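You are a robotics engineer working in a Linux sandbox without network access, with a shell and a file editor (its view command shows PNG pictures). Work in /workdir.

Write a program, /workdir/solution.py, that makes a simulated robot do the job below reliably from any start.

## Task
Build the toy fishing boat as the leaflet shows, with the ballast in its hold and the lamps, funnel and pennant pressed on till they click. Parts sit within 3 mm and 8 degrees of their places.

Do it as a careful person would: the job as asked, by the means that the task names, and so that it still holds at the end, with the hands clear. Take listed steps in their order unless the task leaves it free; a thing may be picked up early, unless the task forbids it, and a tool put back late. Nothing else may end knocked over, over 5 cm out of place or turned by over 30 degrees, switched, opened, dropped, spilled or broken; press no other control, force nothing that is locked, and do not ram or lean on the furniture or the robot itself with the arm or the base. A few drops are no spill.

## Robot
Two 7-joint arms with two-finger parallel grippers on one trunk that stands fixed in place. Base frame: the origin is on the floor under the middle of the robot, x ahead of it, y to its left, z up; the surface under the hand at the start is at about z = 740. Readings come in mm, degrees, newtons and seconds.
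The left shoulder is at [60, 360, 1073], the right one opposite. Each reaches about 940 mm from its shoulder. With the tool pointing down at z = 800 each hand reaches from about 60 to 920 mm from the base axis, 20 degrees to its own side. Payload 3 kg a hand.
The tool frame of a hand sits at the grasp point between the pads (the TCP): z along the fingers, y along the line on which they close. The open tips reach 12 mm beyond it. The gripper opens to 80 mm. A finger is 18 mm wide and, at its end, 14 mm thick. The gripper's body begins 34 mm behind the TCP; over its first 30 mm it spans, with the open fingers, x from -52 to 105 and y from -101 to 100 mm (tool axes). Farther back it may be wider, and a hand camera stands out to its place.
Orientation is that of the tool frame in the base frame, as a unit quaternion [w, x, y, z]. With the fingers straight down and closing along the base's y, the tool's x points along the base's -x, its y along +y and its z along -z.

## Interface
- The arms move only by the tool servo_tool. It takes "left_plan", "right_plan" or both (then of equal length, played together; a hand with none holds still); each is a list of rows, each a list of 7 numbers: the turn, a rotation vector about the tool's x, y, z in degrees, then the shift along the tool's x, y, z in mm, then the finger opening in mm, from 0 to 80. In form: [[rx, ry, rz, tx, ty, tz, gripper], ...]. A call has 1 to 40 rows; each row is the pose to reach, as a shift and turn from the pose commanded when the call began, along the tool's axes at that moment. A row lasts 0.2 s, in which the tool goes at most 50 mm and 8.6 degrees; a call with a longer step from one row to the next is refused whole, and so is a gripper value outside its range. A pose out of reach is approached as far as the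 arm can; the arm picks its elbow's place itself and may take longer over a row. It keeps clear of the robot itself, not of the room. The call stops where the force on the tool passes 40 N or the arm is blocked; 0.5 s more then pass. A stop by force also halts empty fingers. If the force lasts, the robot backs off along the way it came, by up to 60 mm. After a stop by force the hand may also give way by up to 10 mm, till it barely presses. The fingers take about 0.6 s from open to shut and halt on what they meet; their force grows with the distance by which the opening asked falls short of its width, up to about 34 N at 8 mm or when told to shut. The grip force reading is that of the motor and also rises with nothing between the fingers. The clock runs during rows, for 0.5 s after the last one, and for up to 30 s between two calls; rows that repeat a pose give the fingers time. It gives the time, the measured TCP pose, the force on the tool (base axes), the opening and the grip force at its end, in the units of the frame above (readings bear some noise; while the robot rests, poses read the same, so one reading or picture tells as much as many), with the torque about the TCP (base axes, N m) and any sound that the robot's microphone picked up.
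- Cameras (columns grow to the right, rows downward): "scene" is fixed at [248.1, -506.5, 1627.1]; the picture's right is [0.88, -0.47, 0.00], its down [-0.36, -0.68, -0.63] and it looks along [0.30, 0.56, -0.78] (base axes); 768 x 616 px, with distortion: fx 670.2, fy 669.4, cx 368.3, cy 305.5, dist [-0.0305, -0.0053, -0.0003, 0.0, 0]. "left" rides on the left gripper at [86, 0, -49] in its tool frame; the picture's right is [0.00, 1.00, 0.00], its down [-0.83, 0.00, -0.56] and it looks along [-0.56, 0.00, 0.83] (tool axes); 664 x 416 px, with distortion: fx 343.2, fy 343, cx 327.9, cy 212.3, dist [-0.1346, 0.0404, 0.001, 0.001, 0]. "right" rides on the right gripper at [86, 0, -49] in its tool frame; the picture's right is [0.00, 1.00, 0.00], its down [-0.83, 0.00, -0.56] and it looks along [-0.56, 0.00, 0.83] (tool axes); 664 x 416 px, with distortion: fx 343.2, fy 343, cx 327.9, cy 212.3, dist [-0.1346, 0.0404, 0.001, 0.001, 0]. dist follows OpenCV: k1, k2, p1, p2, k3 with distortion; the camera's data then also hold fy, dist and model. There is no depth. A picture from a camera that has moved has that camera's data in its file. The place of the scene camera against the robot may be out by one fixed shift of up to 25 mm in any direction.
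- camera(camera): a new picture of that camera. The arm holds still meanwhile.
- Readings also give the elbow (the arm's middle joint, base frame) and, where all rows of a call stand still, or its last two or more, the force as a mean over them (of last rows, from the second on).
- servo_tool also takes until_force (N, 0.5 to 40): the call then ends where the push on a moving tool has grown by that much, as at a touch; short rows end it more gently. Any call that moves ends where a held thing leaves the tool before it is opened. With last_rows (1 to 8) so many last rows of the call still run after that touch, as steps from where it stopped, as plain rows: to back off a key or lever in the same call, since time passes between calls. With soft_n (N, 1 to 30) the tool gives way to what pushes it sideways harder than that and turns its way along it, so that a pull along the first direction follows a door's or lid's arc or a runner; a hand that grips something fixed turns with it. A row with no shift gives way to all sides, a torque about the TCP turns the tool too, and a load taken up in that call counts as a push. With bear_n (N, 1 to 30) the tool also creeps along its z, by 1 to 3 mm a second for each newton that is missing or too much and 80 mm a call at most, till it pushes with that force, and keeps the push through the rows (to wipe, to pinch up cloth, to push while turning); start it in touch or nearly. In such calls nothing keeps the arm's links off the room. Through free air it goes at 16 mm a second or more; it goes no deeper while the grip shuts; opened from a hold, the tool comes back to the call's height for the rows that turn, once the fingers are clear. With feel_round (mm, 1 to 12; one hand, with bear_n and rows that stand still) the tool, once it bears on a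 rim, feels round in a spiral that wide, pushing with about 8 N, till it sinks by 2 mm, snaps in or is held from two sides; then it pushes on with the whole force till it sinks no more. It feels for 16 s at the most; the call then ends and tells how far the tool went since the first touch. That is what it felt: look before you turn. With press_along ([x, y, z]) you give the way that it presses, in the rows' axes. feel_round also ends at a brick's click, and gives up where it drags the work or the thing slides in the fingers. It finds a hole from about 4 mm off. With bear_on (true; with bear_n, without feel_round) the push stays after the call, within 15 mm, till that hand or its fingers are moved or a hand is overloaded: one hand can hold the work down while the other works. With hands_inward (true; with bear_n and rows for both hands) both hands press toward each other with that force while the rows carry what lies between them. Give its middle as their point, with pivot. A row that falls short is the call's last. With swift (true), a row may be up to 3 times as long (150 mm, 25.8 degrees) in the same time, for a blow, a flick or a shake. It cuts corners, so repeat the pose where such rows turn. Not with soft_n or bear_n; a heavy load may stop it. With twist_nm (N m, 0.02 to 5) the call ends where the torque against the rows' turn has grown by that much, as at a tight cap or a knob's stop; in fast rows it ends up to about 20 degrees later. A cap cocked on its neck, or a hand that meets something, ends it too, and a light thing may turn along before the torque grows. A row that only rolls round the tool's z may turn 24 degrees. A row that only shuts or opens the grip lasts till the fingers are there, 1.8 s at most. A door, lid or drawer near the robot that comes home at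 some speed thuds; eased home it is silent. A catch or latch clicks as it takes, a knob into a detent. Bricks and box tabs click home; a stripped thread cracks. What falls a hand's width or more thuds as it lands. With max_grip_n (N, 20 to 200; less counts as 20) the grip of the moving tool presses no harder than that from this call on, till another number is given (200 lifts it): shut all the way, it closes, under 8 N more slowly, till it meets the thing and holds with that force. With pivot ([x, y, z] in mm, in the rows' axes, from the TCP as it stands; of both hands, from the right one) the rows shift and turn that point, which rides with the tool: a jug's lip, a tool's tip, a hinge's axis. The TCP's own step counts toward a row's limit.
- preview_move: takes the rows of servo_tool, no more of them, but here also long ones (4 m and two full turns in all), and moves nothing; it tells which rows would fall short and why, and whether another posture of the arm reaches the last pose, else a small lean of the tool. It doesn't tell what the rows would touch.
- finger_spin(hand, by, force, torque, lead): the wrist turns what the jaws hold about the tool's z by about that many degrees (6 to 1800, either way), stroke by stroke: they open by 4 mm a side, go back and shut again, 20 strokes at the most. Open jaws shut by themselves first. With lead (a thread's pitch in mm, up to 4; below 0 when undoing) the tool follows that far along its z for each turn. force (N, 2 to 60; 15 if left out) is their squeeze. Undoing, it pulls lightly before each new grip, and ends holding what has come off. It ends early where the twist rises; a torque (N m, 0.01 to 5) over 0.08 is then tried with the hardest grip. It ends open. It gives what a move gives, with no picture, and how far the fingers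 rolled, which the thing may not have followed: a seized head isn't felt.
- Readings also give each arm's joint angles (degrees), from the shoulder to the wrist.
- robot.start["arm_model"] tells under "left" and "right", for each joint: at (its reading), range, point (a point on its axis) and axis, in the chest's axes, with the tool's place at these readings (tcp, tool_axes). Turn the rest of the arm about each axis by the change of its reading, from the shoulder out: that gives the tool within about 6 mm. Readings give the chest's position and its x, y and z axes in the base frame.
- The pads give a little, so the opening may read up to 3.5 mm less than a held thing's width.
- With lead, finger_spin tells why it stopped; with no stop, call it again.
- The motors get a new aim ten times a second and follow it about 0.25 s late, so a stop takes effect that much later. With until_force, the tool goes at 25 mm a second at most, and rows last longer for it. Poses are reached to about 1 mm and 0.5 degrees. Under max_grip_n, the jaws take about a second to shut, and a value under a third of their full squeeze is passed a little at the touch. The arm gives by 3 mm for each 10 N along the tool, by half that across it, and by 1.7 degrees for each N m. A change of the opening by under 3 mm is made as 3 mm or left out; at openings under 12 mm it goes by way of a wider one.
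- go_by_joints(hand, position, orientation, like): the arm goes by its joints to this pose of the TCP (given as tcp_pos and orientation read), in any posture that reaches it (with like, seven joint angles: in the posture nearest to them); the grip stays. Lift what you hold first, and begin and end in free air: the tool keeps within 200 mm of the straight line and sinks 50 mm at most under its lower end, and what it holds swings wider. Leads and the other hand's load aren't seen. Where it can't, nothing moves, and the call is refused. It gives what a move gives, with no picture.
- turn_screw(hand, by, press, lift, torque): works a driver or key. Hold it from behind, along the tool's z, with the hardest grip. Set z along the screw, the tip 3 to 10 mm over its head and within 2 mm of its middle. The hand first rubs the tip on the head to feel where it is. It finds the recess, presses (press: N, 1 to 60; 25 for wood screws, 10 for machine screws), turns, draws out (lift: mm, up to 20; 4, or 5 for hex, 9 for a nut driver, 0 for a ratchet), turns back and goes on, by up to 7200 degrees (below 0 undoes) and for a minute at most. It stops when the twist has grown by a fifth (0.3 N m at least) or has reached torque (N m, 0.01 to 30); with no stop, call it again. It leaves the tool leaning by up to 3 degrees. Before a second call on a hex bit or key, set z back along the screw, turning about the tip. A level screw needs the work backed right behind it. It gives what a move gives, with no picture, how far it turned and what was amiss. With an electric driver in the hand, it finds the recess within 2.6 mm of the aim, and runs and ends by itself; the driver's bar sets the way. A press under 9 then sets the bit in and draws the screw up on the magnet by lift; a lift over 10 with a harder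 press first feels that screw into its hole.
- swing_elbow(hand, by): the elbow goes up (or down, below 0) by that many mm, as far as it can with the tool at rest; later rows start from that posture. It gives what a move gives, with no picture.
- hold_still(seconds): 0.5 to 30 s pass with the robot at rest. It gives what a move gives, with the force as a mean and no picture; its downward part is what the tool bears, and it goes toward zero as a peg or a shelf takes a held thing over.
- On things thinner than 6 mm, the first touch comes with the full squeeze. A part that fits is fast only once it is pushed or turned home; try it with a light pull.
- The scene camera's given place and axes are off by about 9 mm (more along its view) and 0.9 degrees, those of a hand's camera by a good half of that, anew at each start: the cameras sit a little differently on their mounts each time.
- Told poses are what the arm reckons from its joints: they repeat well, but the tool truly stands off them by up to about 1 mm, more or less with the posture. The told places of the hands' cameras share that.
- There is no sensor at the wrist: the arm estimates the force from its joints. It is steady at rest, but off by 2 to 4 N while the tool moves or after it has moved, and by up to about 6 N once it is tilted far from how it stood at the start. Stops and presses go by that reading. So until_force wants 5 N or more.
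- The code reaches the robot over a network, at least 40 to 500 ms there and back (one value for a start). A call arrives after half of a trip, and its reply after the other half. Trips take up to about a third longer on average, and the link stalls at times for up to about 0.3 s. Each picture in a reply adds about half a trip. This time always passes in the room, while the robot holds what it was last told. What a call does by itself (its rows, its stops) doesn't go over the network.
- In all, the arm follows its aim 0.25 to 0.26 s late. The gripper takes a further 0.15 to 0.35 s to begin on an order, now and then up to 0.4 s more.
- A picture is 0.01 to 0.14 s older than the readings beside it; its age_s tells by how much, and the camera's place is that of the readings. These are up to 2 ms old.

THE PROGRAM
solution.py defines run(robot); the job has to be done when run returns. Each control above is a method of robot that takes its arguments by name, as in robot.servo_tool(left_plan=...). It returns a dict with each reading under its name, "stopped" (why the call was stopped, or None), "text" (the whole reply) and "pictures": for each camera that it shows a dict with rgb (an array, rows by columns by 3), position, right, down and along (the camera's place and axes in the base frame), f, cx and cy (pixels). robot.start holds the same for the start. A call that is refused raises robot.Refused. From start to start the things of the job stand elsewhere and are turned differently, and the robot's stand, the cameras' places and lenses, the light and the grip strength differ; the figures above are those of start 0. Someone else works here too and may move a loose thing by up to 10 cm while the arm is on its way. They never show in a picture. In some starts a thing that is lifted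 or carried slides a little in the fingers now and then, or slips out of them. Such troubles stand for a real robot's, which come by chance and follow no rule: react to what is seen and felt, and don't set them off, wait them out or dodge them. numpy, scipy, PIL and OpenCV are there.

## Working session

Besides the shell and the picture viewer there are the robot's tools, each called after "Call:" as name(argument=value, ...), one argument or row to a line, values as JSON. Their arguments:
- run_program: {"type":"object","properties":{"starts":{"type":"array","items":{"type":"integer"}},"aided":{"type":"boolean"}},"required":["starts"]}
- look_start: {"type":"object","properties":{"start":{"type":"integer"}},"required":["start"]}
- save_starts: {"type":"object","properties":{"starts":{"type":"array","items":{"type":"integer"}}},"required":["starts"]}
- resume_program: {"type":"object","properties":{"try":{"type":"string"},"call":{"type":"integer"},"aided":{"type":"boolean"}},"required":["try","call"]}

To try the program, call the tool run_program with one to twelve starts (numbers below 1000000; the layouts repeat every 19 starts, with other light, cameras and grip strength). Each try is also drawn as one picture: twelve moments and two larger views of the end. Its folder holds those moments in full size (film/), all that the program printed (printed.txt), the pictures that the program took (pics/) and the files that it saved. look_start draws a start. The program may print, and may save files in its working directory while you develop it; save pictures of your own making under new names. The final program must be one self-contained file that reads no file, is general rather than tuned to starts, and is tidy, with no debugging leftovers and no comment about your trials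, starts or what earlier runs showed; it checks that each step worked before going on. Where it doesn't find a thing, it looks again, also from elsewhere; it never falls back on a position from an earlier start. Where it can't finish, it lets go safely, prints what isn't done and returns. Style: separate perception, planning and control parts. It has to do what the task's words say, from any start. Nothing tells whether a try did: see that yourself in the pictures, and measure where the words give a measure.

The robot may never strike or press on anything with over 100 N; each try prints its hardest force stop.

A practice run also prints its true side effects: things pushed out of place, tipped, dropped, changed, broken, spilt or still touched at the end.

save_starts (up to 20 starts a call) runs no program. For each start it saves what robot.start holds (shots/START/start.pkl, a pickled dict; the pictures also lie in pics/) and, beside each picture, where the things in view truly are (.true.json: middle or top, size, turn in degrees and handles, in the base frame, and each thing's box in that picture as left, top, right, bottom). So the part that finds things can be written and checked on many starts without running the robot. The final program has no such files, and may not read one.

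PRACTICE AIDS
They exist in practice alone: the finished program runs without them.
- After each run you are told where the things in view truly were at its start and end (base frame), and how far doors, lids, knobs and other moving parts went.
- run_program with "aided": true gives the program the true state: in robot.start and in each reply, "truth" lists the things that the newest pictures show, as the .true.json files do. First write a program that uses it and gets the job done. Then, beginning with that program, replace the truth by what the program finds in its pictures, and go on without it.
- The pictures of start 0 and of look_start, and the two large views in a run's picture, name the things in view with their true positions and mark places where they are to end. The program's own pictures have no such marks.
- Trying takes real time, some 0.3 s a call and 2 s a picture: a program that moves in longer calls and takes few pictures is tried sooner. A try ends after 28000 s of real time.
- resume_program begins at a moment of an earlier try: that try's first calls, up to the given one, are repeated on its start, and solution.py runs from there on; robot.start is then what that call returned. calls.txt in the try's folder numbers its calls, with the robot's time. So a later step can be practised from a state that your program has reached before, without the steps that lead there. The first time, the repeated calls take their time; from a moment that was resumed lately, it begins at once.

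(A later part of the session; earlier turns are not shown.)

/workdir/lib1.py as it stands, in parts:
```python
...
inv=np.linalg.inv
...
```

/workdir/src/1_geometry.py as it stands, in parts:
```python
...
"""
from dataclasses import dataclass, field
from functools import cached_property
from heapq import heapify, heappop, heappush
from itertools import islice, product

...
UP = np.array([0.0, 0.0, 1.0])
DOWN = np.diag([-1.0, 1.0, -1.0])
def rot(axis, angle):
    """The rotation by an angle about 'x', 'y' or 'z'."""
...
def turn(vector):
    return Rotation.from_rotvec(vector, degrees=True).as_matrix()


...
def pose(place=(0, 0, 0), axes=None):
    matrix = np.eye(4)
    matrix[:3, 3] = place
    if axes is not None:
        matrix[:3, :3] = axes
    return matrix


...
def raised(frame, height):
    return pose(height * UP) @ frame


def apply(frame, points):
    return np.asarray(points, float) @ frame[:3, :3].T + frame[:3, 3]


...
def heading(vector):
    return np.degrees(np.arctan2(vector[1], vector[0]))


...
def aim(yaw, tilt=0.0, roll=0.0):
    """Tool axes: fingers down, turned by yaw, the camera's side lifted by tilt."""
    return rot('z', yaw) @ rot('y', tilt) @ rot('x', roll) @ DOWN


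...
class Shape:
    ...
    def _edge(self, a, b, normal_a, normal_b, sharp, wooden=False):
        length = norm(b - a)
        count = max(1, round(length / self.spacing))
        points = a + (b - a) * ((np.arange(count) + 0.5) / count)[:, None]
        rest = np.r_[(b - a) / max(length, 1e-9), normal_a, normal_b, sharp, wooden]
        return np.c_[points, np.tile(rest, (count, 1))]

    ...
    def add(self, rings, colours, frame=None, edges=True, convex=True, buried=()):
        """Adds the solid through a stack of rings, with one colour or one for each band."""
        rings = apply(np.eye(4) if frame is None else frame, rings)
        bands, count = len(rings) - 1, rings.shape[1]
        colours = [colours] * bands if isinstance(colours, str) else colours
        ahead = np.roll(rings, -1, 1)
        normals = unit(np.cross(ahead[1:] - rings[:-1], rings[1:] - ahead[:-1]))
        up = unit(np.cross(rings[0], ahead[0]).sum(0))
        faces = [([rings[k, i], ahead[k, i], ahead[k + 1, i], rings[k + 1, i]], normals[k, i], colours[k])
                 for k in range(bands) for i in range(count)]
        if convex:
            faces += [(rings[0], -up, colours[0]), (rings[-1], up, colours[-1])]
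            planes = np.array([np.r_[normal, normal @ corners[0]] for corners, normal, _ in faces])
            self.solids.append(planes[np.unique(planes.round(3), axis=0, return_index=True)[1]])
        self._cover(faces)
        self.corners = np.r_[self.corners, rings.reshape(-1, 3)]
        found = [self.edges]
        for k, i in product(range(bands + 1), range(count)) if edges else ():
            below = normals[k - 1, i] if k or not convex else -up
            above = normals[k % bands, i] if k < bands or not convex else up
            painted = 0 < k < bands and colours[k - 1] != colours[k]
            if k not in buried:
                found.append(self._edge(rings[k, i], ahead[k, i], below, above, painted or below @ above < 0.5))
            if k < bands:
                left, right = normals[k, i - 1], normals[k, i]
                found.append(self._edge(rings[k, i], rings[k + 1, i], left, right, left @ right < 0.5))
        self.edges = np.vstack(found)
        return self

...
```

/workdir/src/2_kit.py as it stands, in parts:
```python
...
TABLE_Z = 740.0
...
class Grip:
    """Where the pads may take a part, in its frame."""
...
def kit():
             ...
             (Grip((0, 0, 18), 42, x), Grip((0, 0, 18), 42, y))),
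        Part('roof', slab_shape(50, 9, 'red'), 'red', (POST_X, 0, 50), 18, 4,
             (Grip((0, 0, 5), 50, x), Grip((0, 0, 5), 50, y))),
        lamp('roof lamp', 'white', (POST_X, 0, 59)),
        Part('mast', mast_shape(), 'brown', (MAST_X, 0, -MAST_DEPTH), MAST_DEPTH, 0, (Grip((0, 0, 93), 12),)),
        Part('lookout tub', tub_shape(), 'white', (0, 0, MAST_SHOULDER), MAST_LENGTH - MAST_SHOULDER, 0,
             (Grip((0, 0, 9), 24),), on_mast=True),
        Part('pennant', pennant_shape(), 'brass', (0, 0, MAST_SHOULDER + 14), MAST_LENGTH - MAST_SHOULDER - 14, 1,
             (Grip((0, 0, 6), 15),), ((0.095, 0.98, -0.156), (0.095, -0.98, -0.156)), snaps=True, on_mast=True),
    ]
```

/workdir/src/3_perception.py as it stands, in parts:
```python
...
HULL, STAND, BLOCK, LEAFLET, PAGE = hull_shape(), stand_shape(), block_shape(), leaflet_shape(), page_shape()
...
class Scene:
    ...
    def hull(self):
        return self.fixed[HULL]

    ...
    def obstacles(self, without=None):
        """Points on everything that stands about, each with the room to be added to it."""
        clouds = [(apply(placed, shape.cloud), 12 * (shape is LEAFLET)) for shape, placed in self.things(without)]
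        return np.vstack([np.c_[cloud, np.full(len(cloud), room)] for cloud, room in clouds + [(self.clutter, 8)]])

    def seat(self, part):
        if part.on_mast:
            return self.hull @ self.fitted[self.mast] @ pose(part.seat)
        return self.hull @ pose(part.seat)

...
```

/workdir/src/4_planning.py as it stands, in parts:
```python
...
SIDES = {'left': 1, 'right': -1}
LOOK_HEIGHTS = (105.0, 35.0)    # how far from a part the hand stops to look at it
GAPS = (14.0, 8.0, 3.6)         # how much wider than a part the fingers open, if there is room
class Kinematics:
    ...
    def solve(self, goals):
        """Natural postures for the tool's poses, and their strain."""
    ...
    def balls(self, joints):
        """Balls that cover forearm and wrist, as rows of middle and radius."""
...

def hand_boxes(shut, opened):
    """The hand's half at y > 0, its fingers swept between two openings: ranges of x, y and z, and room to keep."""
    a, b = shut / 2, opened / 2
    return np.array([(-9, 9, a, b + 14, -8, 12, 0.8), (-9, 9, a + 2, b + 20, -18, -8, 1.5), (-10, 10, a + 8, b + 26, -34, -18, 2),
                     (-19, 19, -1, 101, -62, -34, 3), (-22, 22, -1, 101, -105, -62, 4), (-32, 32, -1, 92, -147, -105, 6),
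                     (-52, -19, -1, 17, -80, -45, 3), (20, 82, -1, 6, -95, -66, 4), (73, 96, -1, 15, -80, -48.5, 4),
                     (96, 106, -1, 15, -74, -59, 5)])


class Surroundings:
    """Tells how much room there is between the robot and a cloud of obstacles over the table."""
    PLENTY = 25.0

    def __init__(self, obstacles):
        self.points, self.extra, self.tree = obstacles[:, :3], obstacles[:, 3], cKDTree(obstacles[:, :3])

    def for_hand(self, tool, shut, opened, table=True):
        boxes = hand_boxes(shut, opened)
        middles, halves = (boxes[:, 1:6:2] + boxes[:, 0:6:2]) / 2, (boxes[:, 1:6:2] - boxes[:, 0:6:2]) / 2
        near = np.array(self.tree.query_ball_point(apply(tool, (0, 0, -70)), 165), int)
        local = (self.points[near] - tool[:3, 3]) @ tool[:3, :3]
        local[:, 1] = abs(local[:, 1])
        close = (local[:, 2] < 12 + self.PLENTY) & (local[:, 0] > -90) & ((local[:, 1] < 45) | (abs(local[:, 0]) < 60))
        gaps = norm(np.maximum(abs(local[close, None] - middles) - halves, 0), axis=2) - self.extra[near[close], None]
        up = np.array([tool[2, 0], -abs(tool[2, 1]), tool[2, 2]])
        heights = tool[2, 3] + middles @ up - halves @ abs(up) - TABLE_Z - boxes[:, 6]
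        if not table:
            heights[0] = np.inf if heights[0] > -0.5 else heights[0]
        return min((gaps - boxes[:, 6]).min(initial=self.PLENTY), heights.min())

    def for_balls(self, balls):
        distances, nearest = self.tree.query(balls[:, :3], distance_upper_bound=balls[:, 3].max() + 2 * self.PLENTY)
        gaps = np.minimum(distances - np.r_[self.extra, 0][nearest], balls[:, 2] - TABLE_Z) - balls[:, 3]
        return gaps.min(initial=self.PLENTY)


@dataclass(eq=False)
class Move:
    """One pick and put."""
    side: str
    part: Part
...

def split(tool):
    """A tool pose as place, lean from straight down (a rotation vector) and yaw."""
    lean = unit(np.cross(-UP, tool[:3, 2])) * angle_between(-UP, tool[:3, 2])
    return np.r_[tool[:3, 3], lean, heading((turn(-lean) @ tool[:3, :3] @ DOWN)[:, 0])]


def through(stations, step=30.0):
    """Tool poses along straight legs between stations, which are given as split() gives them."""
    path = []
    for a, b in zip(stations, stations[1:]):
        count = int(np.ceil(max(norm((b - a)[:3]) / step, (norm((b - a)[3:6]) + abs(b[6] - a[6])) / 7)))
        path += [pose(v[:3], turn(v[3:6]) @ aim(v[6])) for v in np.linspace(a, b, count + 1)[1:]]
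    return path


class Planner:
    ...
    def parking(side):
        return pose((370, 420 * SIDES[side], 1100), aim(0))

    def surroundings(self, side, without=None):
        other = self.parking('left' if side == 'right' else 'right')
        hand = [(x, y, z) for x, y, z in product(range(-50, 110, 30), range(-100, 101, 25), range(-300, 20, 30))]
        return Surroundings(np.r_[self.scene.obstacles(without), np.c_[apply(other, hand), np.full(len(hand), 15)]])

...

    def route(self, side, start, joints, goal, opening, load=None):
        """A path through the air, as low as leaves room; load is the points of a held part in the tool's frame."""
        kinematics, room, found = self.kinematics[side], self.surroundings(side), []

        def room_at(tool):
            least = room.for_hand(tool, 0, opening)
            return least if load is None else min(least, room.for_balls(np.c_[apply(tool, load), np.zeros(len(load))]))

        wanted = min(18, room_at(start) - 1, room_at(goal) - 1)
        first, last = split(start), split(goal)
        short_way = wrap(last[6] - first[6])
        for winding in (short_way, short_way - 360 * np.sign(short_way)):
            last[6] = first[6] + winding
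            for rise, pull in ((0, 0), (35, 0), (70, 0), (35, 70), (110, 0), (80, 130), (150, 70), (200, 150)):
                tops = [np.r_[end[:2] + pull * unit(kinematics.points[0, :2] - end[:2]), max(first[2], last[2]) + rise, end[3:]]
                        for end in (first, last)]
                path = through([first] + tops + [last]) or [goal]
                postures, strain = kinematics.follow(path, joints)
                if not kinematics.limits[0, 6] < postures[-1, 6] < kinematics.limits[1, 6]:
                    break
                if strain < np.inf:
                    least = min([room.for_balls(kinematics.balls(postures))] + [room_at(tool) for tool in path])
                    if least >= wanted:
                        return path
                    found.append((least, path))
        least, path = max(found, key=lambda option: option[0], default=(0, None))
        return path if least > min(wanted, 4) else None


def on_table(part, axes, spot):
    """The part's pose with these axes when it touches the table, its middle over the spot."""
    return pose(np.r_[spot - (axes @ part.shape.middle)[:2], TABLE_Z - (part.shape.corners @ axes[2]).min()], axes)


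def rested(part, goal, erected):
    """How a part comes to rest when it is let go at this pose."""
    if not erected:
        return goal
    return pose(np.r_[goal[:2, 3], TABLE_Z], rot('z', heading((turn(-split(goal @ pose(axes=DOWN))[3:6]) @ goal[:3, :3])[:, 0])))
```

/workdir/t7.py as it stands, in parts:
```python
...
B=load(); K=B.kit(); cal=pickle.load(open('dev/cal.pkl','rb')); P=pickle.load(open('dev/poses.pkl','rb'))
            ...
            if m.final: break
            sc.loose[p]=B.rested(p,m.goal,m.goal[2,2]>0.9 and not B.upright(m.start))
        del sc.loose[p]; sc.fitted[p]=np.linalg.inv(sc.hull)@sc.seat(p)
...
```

```bash
cd /workdir && python3 - <<'EOF'
s=open('src/2_kit.py').read()
s=s.replace("(Grip((0, 0, 6), 15),), ((0.095","tuple(Grip((0, 0, height), 15) for height in (6, 9, 10, 11, 12)),\n             ((0.095")
open('src/2_kit.py','w').write(s)
s=open('src/3_perception.py').read()
s=s.replace("12 * (shape is LEAFLET)","10 * (shape is LEAFLET)")
open('src/3_perception.py','w').write(s)
s=open('src/4_planning.py').read()
a=s.index("def hand_boxes"); b=s.index("def split")
s=s[:a]+'''def hand_boxes(shut, opened):
    """The hand's half at y > 0, its fingers swept between two openings: ranges of x, y and z, and room to keep."""
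    a, b = shut / 2, opened / 2
    return np.array([(-9, 9, a, b + 14, 7, 12, 0.6), (-9, 9, a, b + 14, -8, 7, 0.8), (-9, 9, a + 2, b + 20, -18, -8, 1.2),
                     (-10, 10, a + 8, b + 26, -34, -18, 1.5), (-19, 19, -1, 101, -62, -34, 2.5),
                     (-22, 22, -1, 101, -105, -62, 3), (-32, 32, -1, 92, -147, -105, 5), (-52, -19, -1, 17, -80, -45, 3),
                     (20, 82, -1, 6, -95, -66, 4), (73, 96, -1, 15, -80, -48.5, 3), (96, 106, -1, 15, -74, -59, 4)])


class Surroundings:
    """Tells how much room there is between the robot and a cloud of obstacles over the table."""
    PLENTY = 25.0

    def __init__(self, obstacles, caution=1.0):
        self.points, self.extra, self.caution = obstacles[:, :3], obstacles[:, 3] * caution, caution
        self.tree = cKDTree(self.points)

    def for_hand(self, tool, shut, opened):
        """The room of each of the hand's boxes."""
        boxes = hand_boxes(shut, opened)
        middles, halves = (boxes[:, 1:6:2] + boxes[:, 0:6:2]) / 2, (boxes[:, 1:6:2] - boxes[:, 0:6:2]) / 2
        near = np.array(self.tree.query_ball_point(apply(tool, (0, 0, -70)), 150, return_sorted=False), int)
        local = (self.points[near] - tool[:3, 3]) @ tool[:3, :3]
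        local[:, 1] = abs(local[:, 1])
        close = (local[:, 2] < 12 + self.PLENTY) & (local[:, 0] > -85) & ((local[:, 1] < 50) | (abs(local[:, 0]) < 60))
        gaps = norm(np.maximum(abs(local[close, None] - middles) - halves, 0), axis=2) - self.extra[near[close], None]
        up = np.array([tool[2, 0], -abs(tool[2, 1]), tool[2, 2]])
        heights = tool[2, 3] + middles @ up - halves @ abs(up) - TABLE_Z
        return np.minimum((gaps - boxes[:, 6]).min(0, initial=self.PLENTY), heights - boxes[:, 6])

    def for_balls(self, balls):
        distances, nearest = self.tree.query(balls[:, :3], distance_upper_bound=balls[:, 3].max() + 2 * self.PLENTY)
        gaps = np.minimum(distances - np.r_[self.extra, 0][nearest], balls[:, 2] - TABLE_Z) - balls[:, 3]
        return gaps.min(initial=self.PLENTY)


@dataclass(eq=False)
class Move:
    """One pick and put."""
    side: str
    part: Part
    grip: Grip
    hold: np.ndarray            # the part's pose in the tool's frame
    start: np.ndarray           # the part's poses before and after
    cost: float
    goal: np.ndarray = None
    final: bool = False

    @property
    def pick(self):
        return self.start @ inv(self.hold)

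    @property
    def put(self):
        return self.goal @ inv(self.hold)

    @property
    def approach(self):
        """Poses that the hand passes near the pick, or near the put once that is chosen: the nearest first."""
        if self.goal is None:
            return [backed(self.pick, distance) for distance in (0, 12, 35, 70, LOOK_HEIGHTS[0])]
        heights = np.linspace(0, 50 + self.part.lead * self.final, 5)
        return [backed(self.put, distance) for distance in (0, 20, 50)] + [raised(self.put, h) for h in heights[1:]]


def backed(tool, distance):
    return tool @ pose((0, 0, -distance))


def upright(placed):
    return placed[2, 2] > 0.9


def picks(part, placed, tilts, skews=(0,)):
    """The ways to take a part where it rests. Fingers that come askew will turn a round, lying part."""
    bottom = max(apply(placed, part.shape.corners)[:, 2].min(), TABLE_Z) + 1.5
    for rank, grip in enumerate(part.grips):
        point, line = apply(placed, grip.point), placed[:3, :3] @ (grip.across or grip.around)
        if abs(line[2]) < 0.3:
            yaws = heading(line) + np.array([90, 270] if grip.across else [0, 180])
            slants = [(0, 0), (0, -10), (0, 10)] if upright(placed) else [(skew, 0) for skew in skews]
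        elif abs(line[2]) > 0.9 and not grip.across:
            yaws, slants = heading(placed[:3, 0]) + np.arange(0, 360, 15), [(0, 0)]
        else:
            continue
        for yaw, tilt, (skew, roll) in product(yaws, tilts, slants[:1] if grip.across else slants):
            axes = rot('z', yaw) @ rot('x', roll) @ aim(0, tilt)
            lowest = abs(axes[2]) @ (9, (grip.width + GAPS[1]) / 2 + 14, 12)
            lift = max(0, bottom + grip.floor * upright(placed) + lowest - point[2])
            if lift * abs(axes[2, 2]) < 10 and lift * abs(axes[2, 0]) < 7.2:
                start = pose(point, rot('z', skew)) @ pose(-point) @ placed
                hold = inv(pose(point + lift * UP, axes)) @ placed
                for side in SIDES:
                    yield Move(side, part, grip, hold, start, 0.3 * rank + abs(roll) / 15 + abs(skew) / 8), tilt


'''+s[b:]
a=s.index("    def surroundings"); b=s.index("    def route")
s=s[:a]+'''    def surroundings(self, side, without=None, caution=1.0):
        other = self.parking('left' if side == 'right' else 'right')
        hand = list(product(range(-50, 110, 30), range(-100, 101, 25), range(-300, 20, 30)))
        hand = np.c_[apply(other, hand), np.full(len(hand), 15)]
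        return Surroundings(np.r_[self.scene.obstacles(without), hand], caution)

    def next_move(self, part):
        """The move that fits the part, or else the first of those that make that possible."""
        for caution in (1.0, 0.3):
            rooms = {side: self.surroundings(side, part.shape, caution) for side in SIDES}
            move = self.first_move(part, self.scene.loose[part], rooms)
            if move:
                return move
        return None

    def first_move(self, part, placed, rooms, may_shift=True):
        """Fits an upright part and stands up a lying one; shifts it first where that is much the easier way."""
        best = self.completed(self.fittings(part, placed, rooms) if upright(placed) else self.erections(part, placed, rooms), rooms)
        if may_shift and (best is None or best.cost > (10 if upright(placed) else 18)):
            shift = self.completed(self.shifts(part, placed, rooms), rooms)
            if shift and (best is None or shift.cost < best.cost):
                return shift
        return best

    def completed(self, moves, rooms):
        """The first of the moves from which the rest can be done, with the cost of that rest."""
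        for move in islice(moves, 6):
            if move.final:
                return move
            erected = upright(move.goal) and not upright(move.start)
            after = self.first_move(move.part, stood_up(move.goal) if erected else move.goal, rooms, False)
            if after:
                return replace(move, cost=move.cost + after.cost + 2)
        return None

    def fittings(self, part, placed, rooms):
        yaws = np.arange(0, 360, 360 / (part.turns or 24))
        goals = [(self.scene.seat(part) @ pose(axes=rot('z', yaw)), 0) for yaw in yaws]
        moves = [replace(move, final=True, cost=move.cost + abs(tilt) / 9)
                 for move, tilt in picks(part, placed, (0, 12, -12, 24, -24))]
        return self.cheapest(moves, lambda move: goals, rooms)

    def erections(self, part, placed, rooms):
        """Moves that stand a lying part up: the fingers turn it, and it drops the last few degrees."""
        spots = self.spots(part, placed)

        def goals(move):
            erect = np.degrees(np.arctan2(move.hold[0, 2], -move.hold[2, 2]))
            tilts = [(erect - np.sign(erect) * short, short ** 2 / 90) for short in range(0, 21, 4)]
            return [(on_table(part, aim(yaw, tilt) @ move.hold[:3, :3], spot), cost + detour)
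                    for (tilt, cost), (spot, detour), yaw in product(tilts, spots, range(0, 360, 30)) if -34 < tilt < 53]

        moves = [move for move, _ in picks(part, placed, (-33, -29, -24, 40, 46, 51)) if abs(move.hold[1, 2]) < 0.2]
        return self.cheapest(moves, goals, rooms)

    def shifts(self, part, placed, rooms):
        """Moves that lay a part, as it rests, where it is easier to reach. The mast stands only in its block."""
        goals = [(on_table(part, rot('z', yaw) @ placed[:3, :3], spot), detour)
                 for (spot, detour), yaw in product(self.spots(part, placed), range(0, 360, 45))]
        moves = [replace(move, cost=move.cost + abs(tilt) / 12)
                 for move, tilt in picks(part, placed, (0, 15, -15, 30, -30, 42), (0, -12, 12, -24, 24))]
        return self.cheapest([] if part.name == 'mast' and upright(placed) else moves, lambda move: goals, rooms)

    def spots(self, part, placed):
        """A few free places on the table that are in easy reach, each with a cost."""
        grid = np.array(list(product(range(380, 640, 35), self.scene.hull[1, 3] + np.arange(-420, 421, 35))))
        room = cKDTree(self.scene.obstacles(part.shape)[::3, :2]).query(grid)[0] - norm(part.shape.corners[:, :2], axis=1).max()
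        ways = norm(grid - placed[:2, 3], axis=1) + norm(grid - self.scene.seat(part)[:2, 3], axis=1)
        costs = ways / 400 + np.maximum(130 - room, 0) / 30 + np.maximum(430 - grid[:, 0], 0) / 60
        costs, chosen = np.where(room > 35, costs, np.inf), []
        while len(chosen) < 4 and costs.min() < np.inf:
            chosen.append((grid[costs.argmin()], costs.min()))
            costs[norm(grid - chosen[-1][0], axis=1) < 110] = np.inf
        return [(spot, cost - chosen[0][1]) for spot, cost in chosen]

    def cheapest(self, moves, goals, rooms):
        """Whole moves that the arms can make, the cheapest first; picks are given their goals as they come up."""
        queue, order, expanded = [], count(), set()

        def enter(batch):
            for side, kinematics in self.kinematics.items():
                own = [move for move in batch if move.side == side]
                if own:
                    joints, strains = kinematics.solve(np.array([move.approach[i] for move in own for i in (0, -1)]))
                    for move, postures, strain in zip(own, joints.reshape(-1, 2, 7), strains.reshape(-1, 2) @ (0.7, 0.3)):
                        heappush(queue, (move.cost + strain, next(order), move, postures))

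        enter(moves)
        while queue and queue[0][0] < np.inf:
            cost, _, move, postures = heappop(queue)
            spins = move.part.turns == 0 and upright(move.start)
            kind = (move.side, move.grip, tuple((move.hold[:3, 2] if spins else move.hold.ravel()).round(1)))
            if move.goal is None and kind in expanded:
                continue
            if postures is not None:
                heappush(queue, (cost + self.tightness(move, postures, rooms[move.side]), next(order), move, None))
            elif move.goal is None:
                expanded.add(kind)
                enter([replace(move, goal=goal, cost=cost + extra) for goal, extra in goals(move)])
            else:
                yield replace(move, cost=cost)

    def tightness(self, move, postures, room):
        """A cost for little room at the move's pick or put and on the way there; inf if there is none."""
        width, passed = move.grip.width, move.approach
        opened = width + (GAPS[2] if move.goal is not None and move.final and move.part.seat[2] < -10 else GAPS[1])
        least = np.r_[room.for_hand(passed[0], width, opened), room.for_balls(self.kinematics[move.side].balls(postures))]
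        least[-1] -= 8 * room.caution
        for tool in passed[1:]:
            if least.min() > 0:
                least[:-1] = np.minimum(least[:-1], room.for_hand(tool, width, opened))
        if least.min() > 0 and move.goal is None:
            own = Surroundings(np.c_[apply(move.start, move.part.shape.cloud), np.zeros(len(move.part.shape.cloud))])
            least = least * min(own.for_hand(tool, width + 3, opened).min() > 0 for tool in passed[:3])
        if least.min() <= 0:
            return np.inf
        return 3 * max(1 - least[1:4].min() / 4, 0) ** 2 + 4 * max(1 - least[4:].min() / 10, 0) ** 2

    def opening(self, side, part, tool, width):
        """How wide the fingers may open around a part here."""
        room = self.surroundings(side, part.shape, 0.3)
        gap = next((gap for gap in GAPS if min(room.for_hand(backed(tool, distance), width, width + gap)[1:4].min()
                                               for distance in (0, 15, 35)) > gap / 10), GAPS[-1])
        return min(80.0, width + gap)

'''+s[b:]
s=s.replace("least = room.for_hand(tool, 0, opening)\n","least = room.for_hand(tool, 0, opening).min()\n")
a=s.index("def rested")
s=s[:a]+'''def stood_up(leaning):
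    """How a part comes to stand when it is let go with a slight lean."""
    righted = turn(-split(leaning @ pose(axes=DOWN))[3:6]) @ leaning[:3, :3]
    return pose(np.r_[leaning[:2, 3], TABLE_Z], righted)


'''
s=s.replace("        count = int(np.ceil(max(","        rows = int(np.ceil(max(").replace("np.linspace(a, b, count + 1)","np.linspace(a, b, rows + 1)")
open('src/4_planning.py','w').write(s)
s=open('src/1_geometry.py').read()
s=s.replace("import dataclass, field\n","import dataclass, field, replace\n").replace("import heapify, heappop","import heappop").replace("import islice, product","import count, islice, product")
s=s.replace("count = max(1, round(length / self.spacing))","pieces = max(1, round(length / self.spacing))").replace("((np.arange(count) + 0.5) / count)","((np.arange(pieces) + 0.5) / pieces)").replace("np.tile(rest, (count, 1))","np.tile(rest, (pieces, 1))")
s=s.replace("bands, count = len","bands, sides = len").replace("for i in range(count)]","for i in range(sides)]").replace("range(bands + 1), range(count))","range(bands + 1), range(sides))")
open('src/1_geometry.py','w').write(s)
s=open('t7.py').read().replace("B.rested(p,m.goal,m.goal[2,2]>0.9 and not B.upright(m.start))","B.stood_up(m.goal) if B.upright(m.goal) else m.goal")
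open('t7.py','w').write(s)
EOF
python3 t7.py 0 3
```

```text
start 0 11220
   ballast   r 3.7 w6 [y56 t-12 > y90 t-12] 0.4s
   starboard r 11.5 w14 [y137 t40 > y150 t-30[ 418. -322.]] l 2.7 w14 [y30 t24 > y-135 t24] 1.4s
   port lamp r 9.3 w14 [y-151 t-29 > y0 t45[ 418. -320.]] l 2.7 w14 [y30 t24 > y-45 t24] 2.0s
   hatch cov l 0.0 w12 [y-157 t0 > y45 t0] 1.0s
   net drum  l 0.8 w25 [y-149 t0 > y0 t0] 0.3s
   lifebuoy  l 0.0 w36 [y5 t0 > y-120 t-0] 0.3s
   deck hous l 11.0 w52 [y79 t42 > y79 t42[450. 450.]] l 5.4 w52 [y-101 t24 > y90 t24] 2.0s
   funnel    l 8.9 w38 [y-45 t-15 > y-135 t-15[507. 463.]] l 5.3 w24 [y-45 t46 > y-150 t-32[523. 452.]] l 1.3 w24 [y30 t12 > y-90 t12] 3.4s
   wheelhous l 0.8 w42 [y-14 t-0 > y-90 t-0] 0.3s
   roof      r 0.3 w50 [y-25 t-0 > y90 t0] 0.1s
   roof lamp l 5.8 w14 [y-138 t-29 > y90 t45[415.  33.]] r 0.9 w14 [y-150 t0 > y165 t-0] 3.5s
   mast      r 0.0 w12 [y-61 t-0 > y-45 t0] 0.5s
   lookout t l 0.0 w24 [y-123 t0 > y-90 t-0] 0.4s
   pennant   NONE [ 565. -291.  746.] 37.4s
start 3 12478
   ballast   r 5.3 w6 [y-154 t-12 > y90 t-12] 0.3s
   starboard r 15.1 w14 [y62 t-30 > y-175 t-30[ 425. -329.]] l 7.8 w14 [y-175 t46 > y-150 t-28[ 417. -329.]] l 2.7 w14 [y30 t24 > y-165 t24] 2.8s
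   port lamp r 11.0 w14 [y65 t15 > y-70 t15[ 587. -321.]] r 7.6 w14 [y110 t-29 > y0 t45[ 418. -330.]] l 2.7 w14 [y30 t24 > y-0 t24] 4.5s
   hatch cov r 0.0 w12 [y-59 t-0 > y-60 t-0] 1.2s
   net drum  l 5.0 w25 [y8 t15 > y8 t15[450.  55.]] r 0.8 w25 [y-172 t0 > y180 t-0] 2.1s
   lifebuoy  r 0.0 w36 [y3 t-0 > y90 t0] 1.5s
   deck hous l 3.3 w52 [y-139 t-12 > y-90 t-12] 1.0s
   funnel    r 9.3 w24 [y149 t30 > y137 t30[401. 103.]] l 2.8 w24 [y137 t-29 > y0 t53[383. 125.]] r 0.0 w24 [y-135 t0 > y135 t-0] 6.1s
   wheelhous r 0.8 w42 [y103 t0 > y90 t0] 0.4s
   roof      l 2.8 w50 [y-173 t-0 > y-90 t-0] 0.6s
   roof lamp r 6.3 w14 [y107 t-29 > y0 t45[ 418. -295.]] l 1.3 w14 [y30 t12 > y-60 t12] 2.9s
   mast      r 0.0 w12 [y-55 t-0 > y-60 t-0] 0.5s
   lookout t r 1.3 w24 [y153 t-12 > y-30 t-12] 0.5s
   pennant   NONE [399. -30. 746.] 32.1s
```

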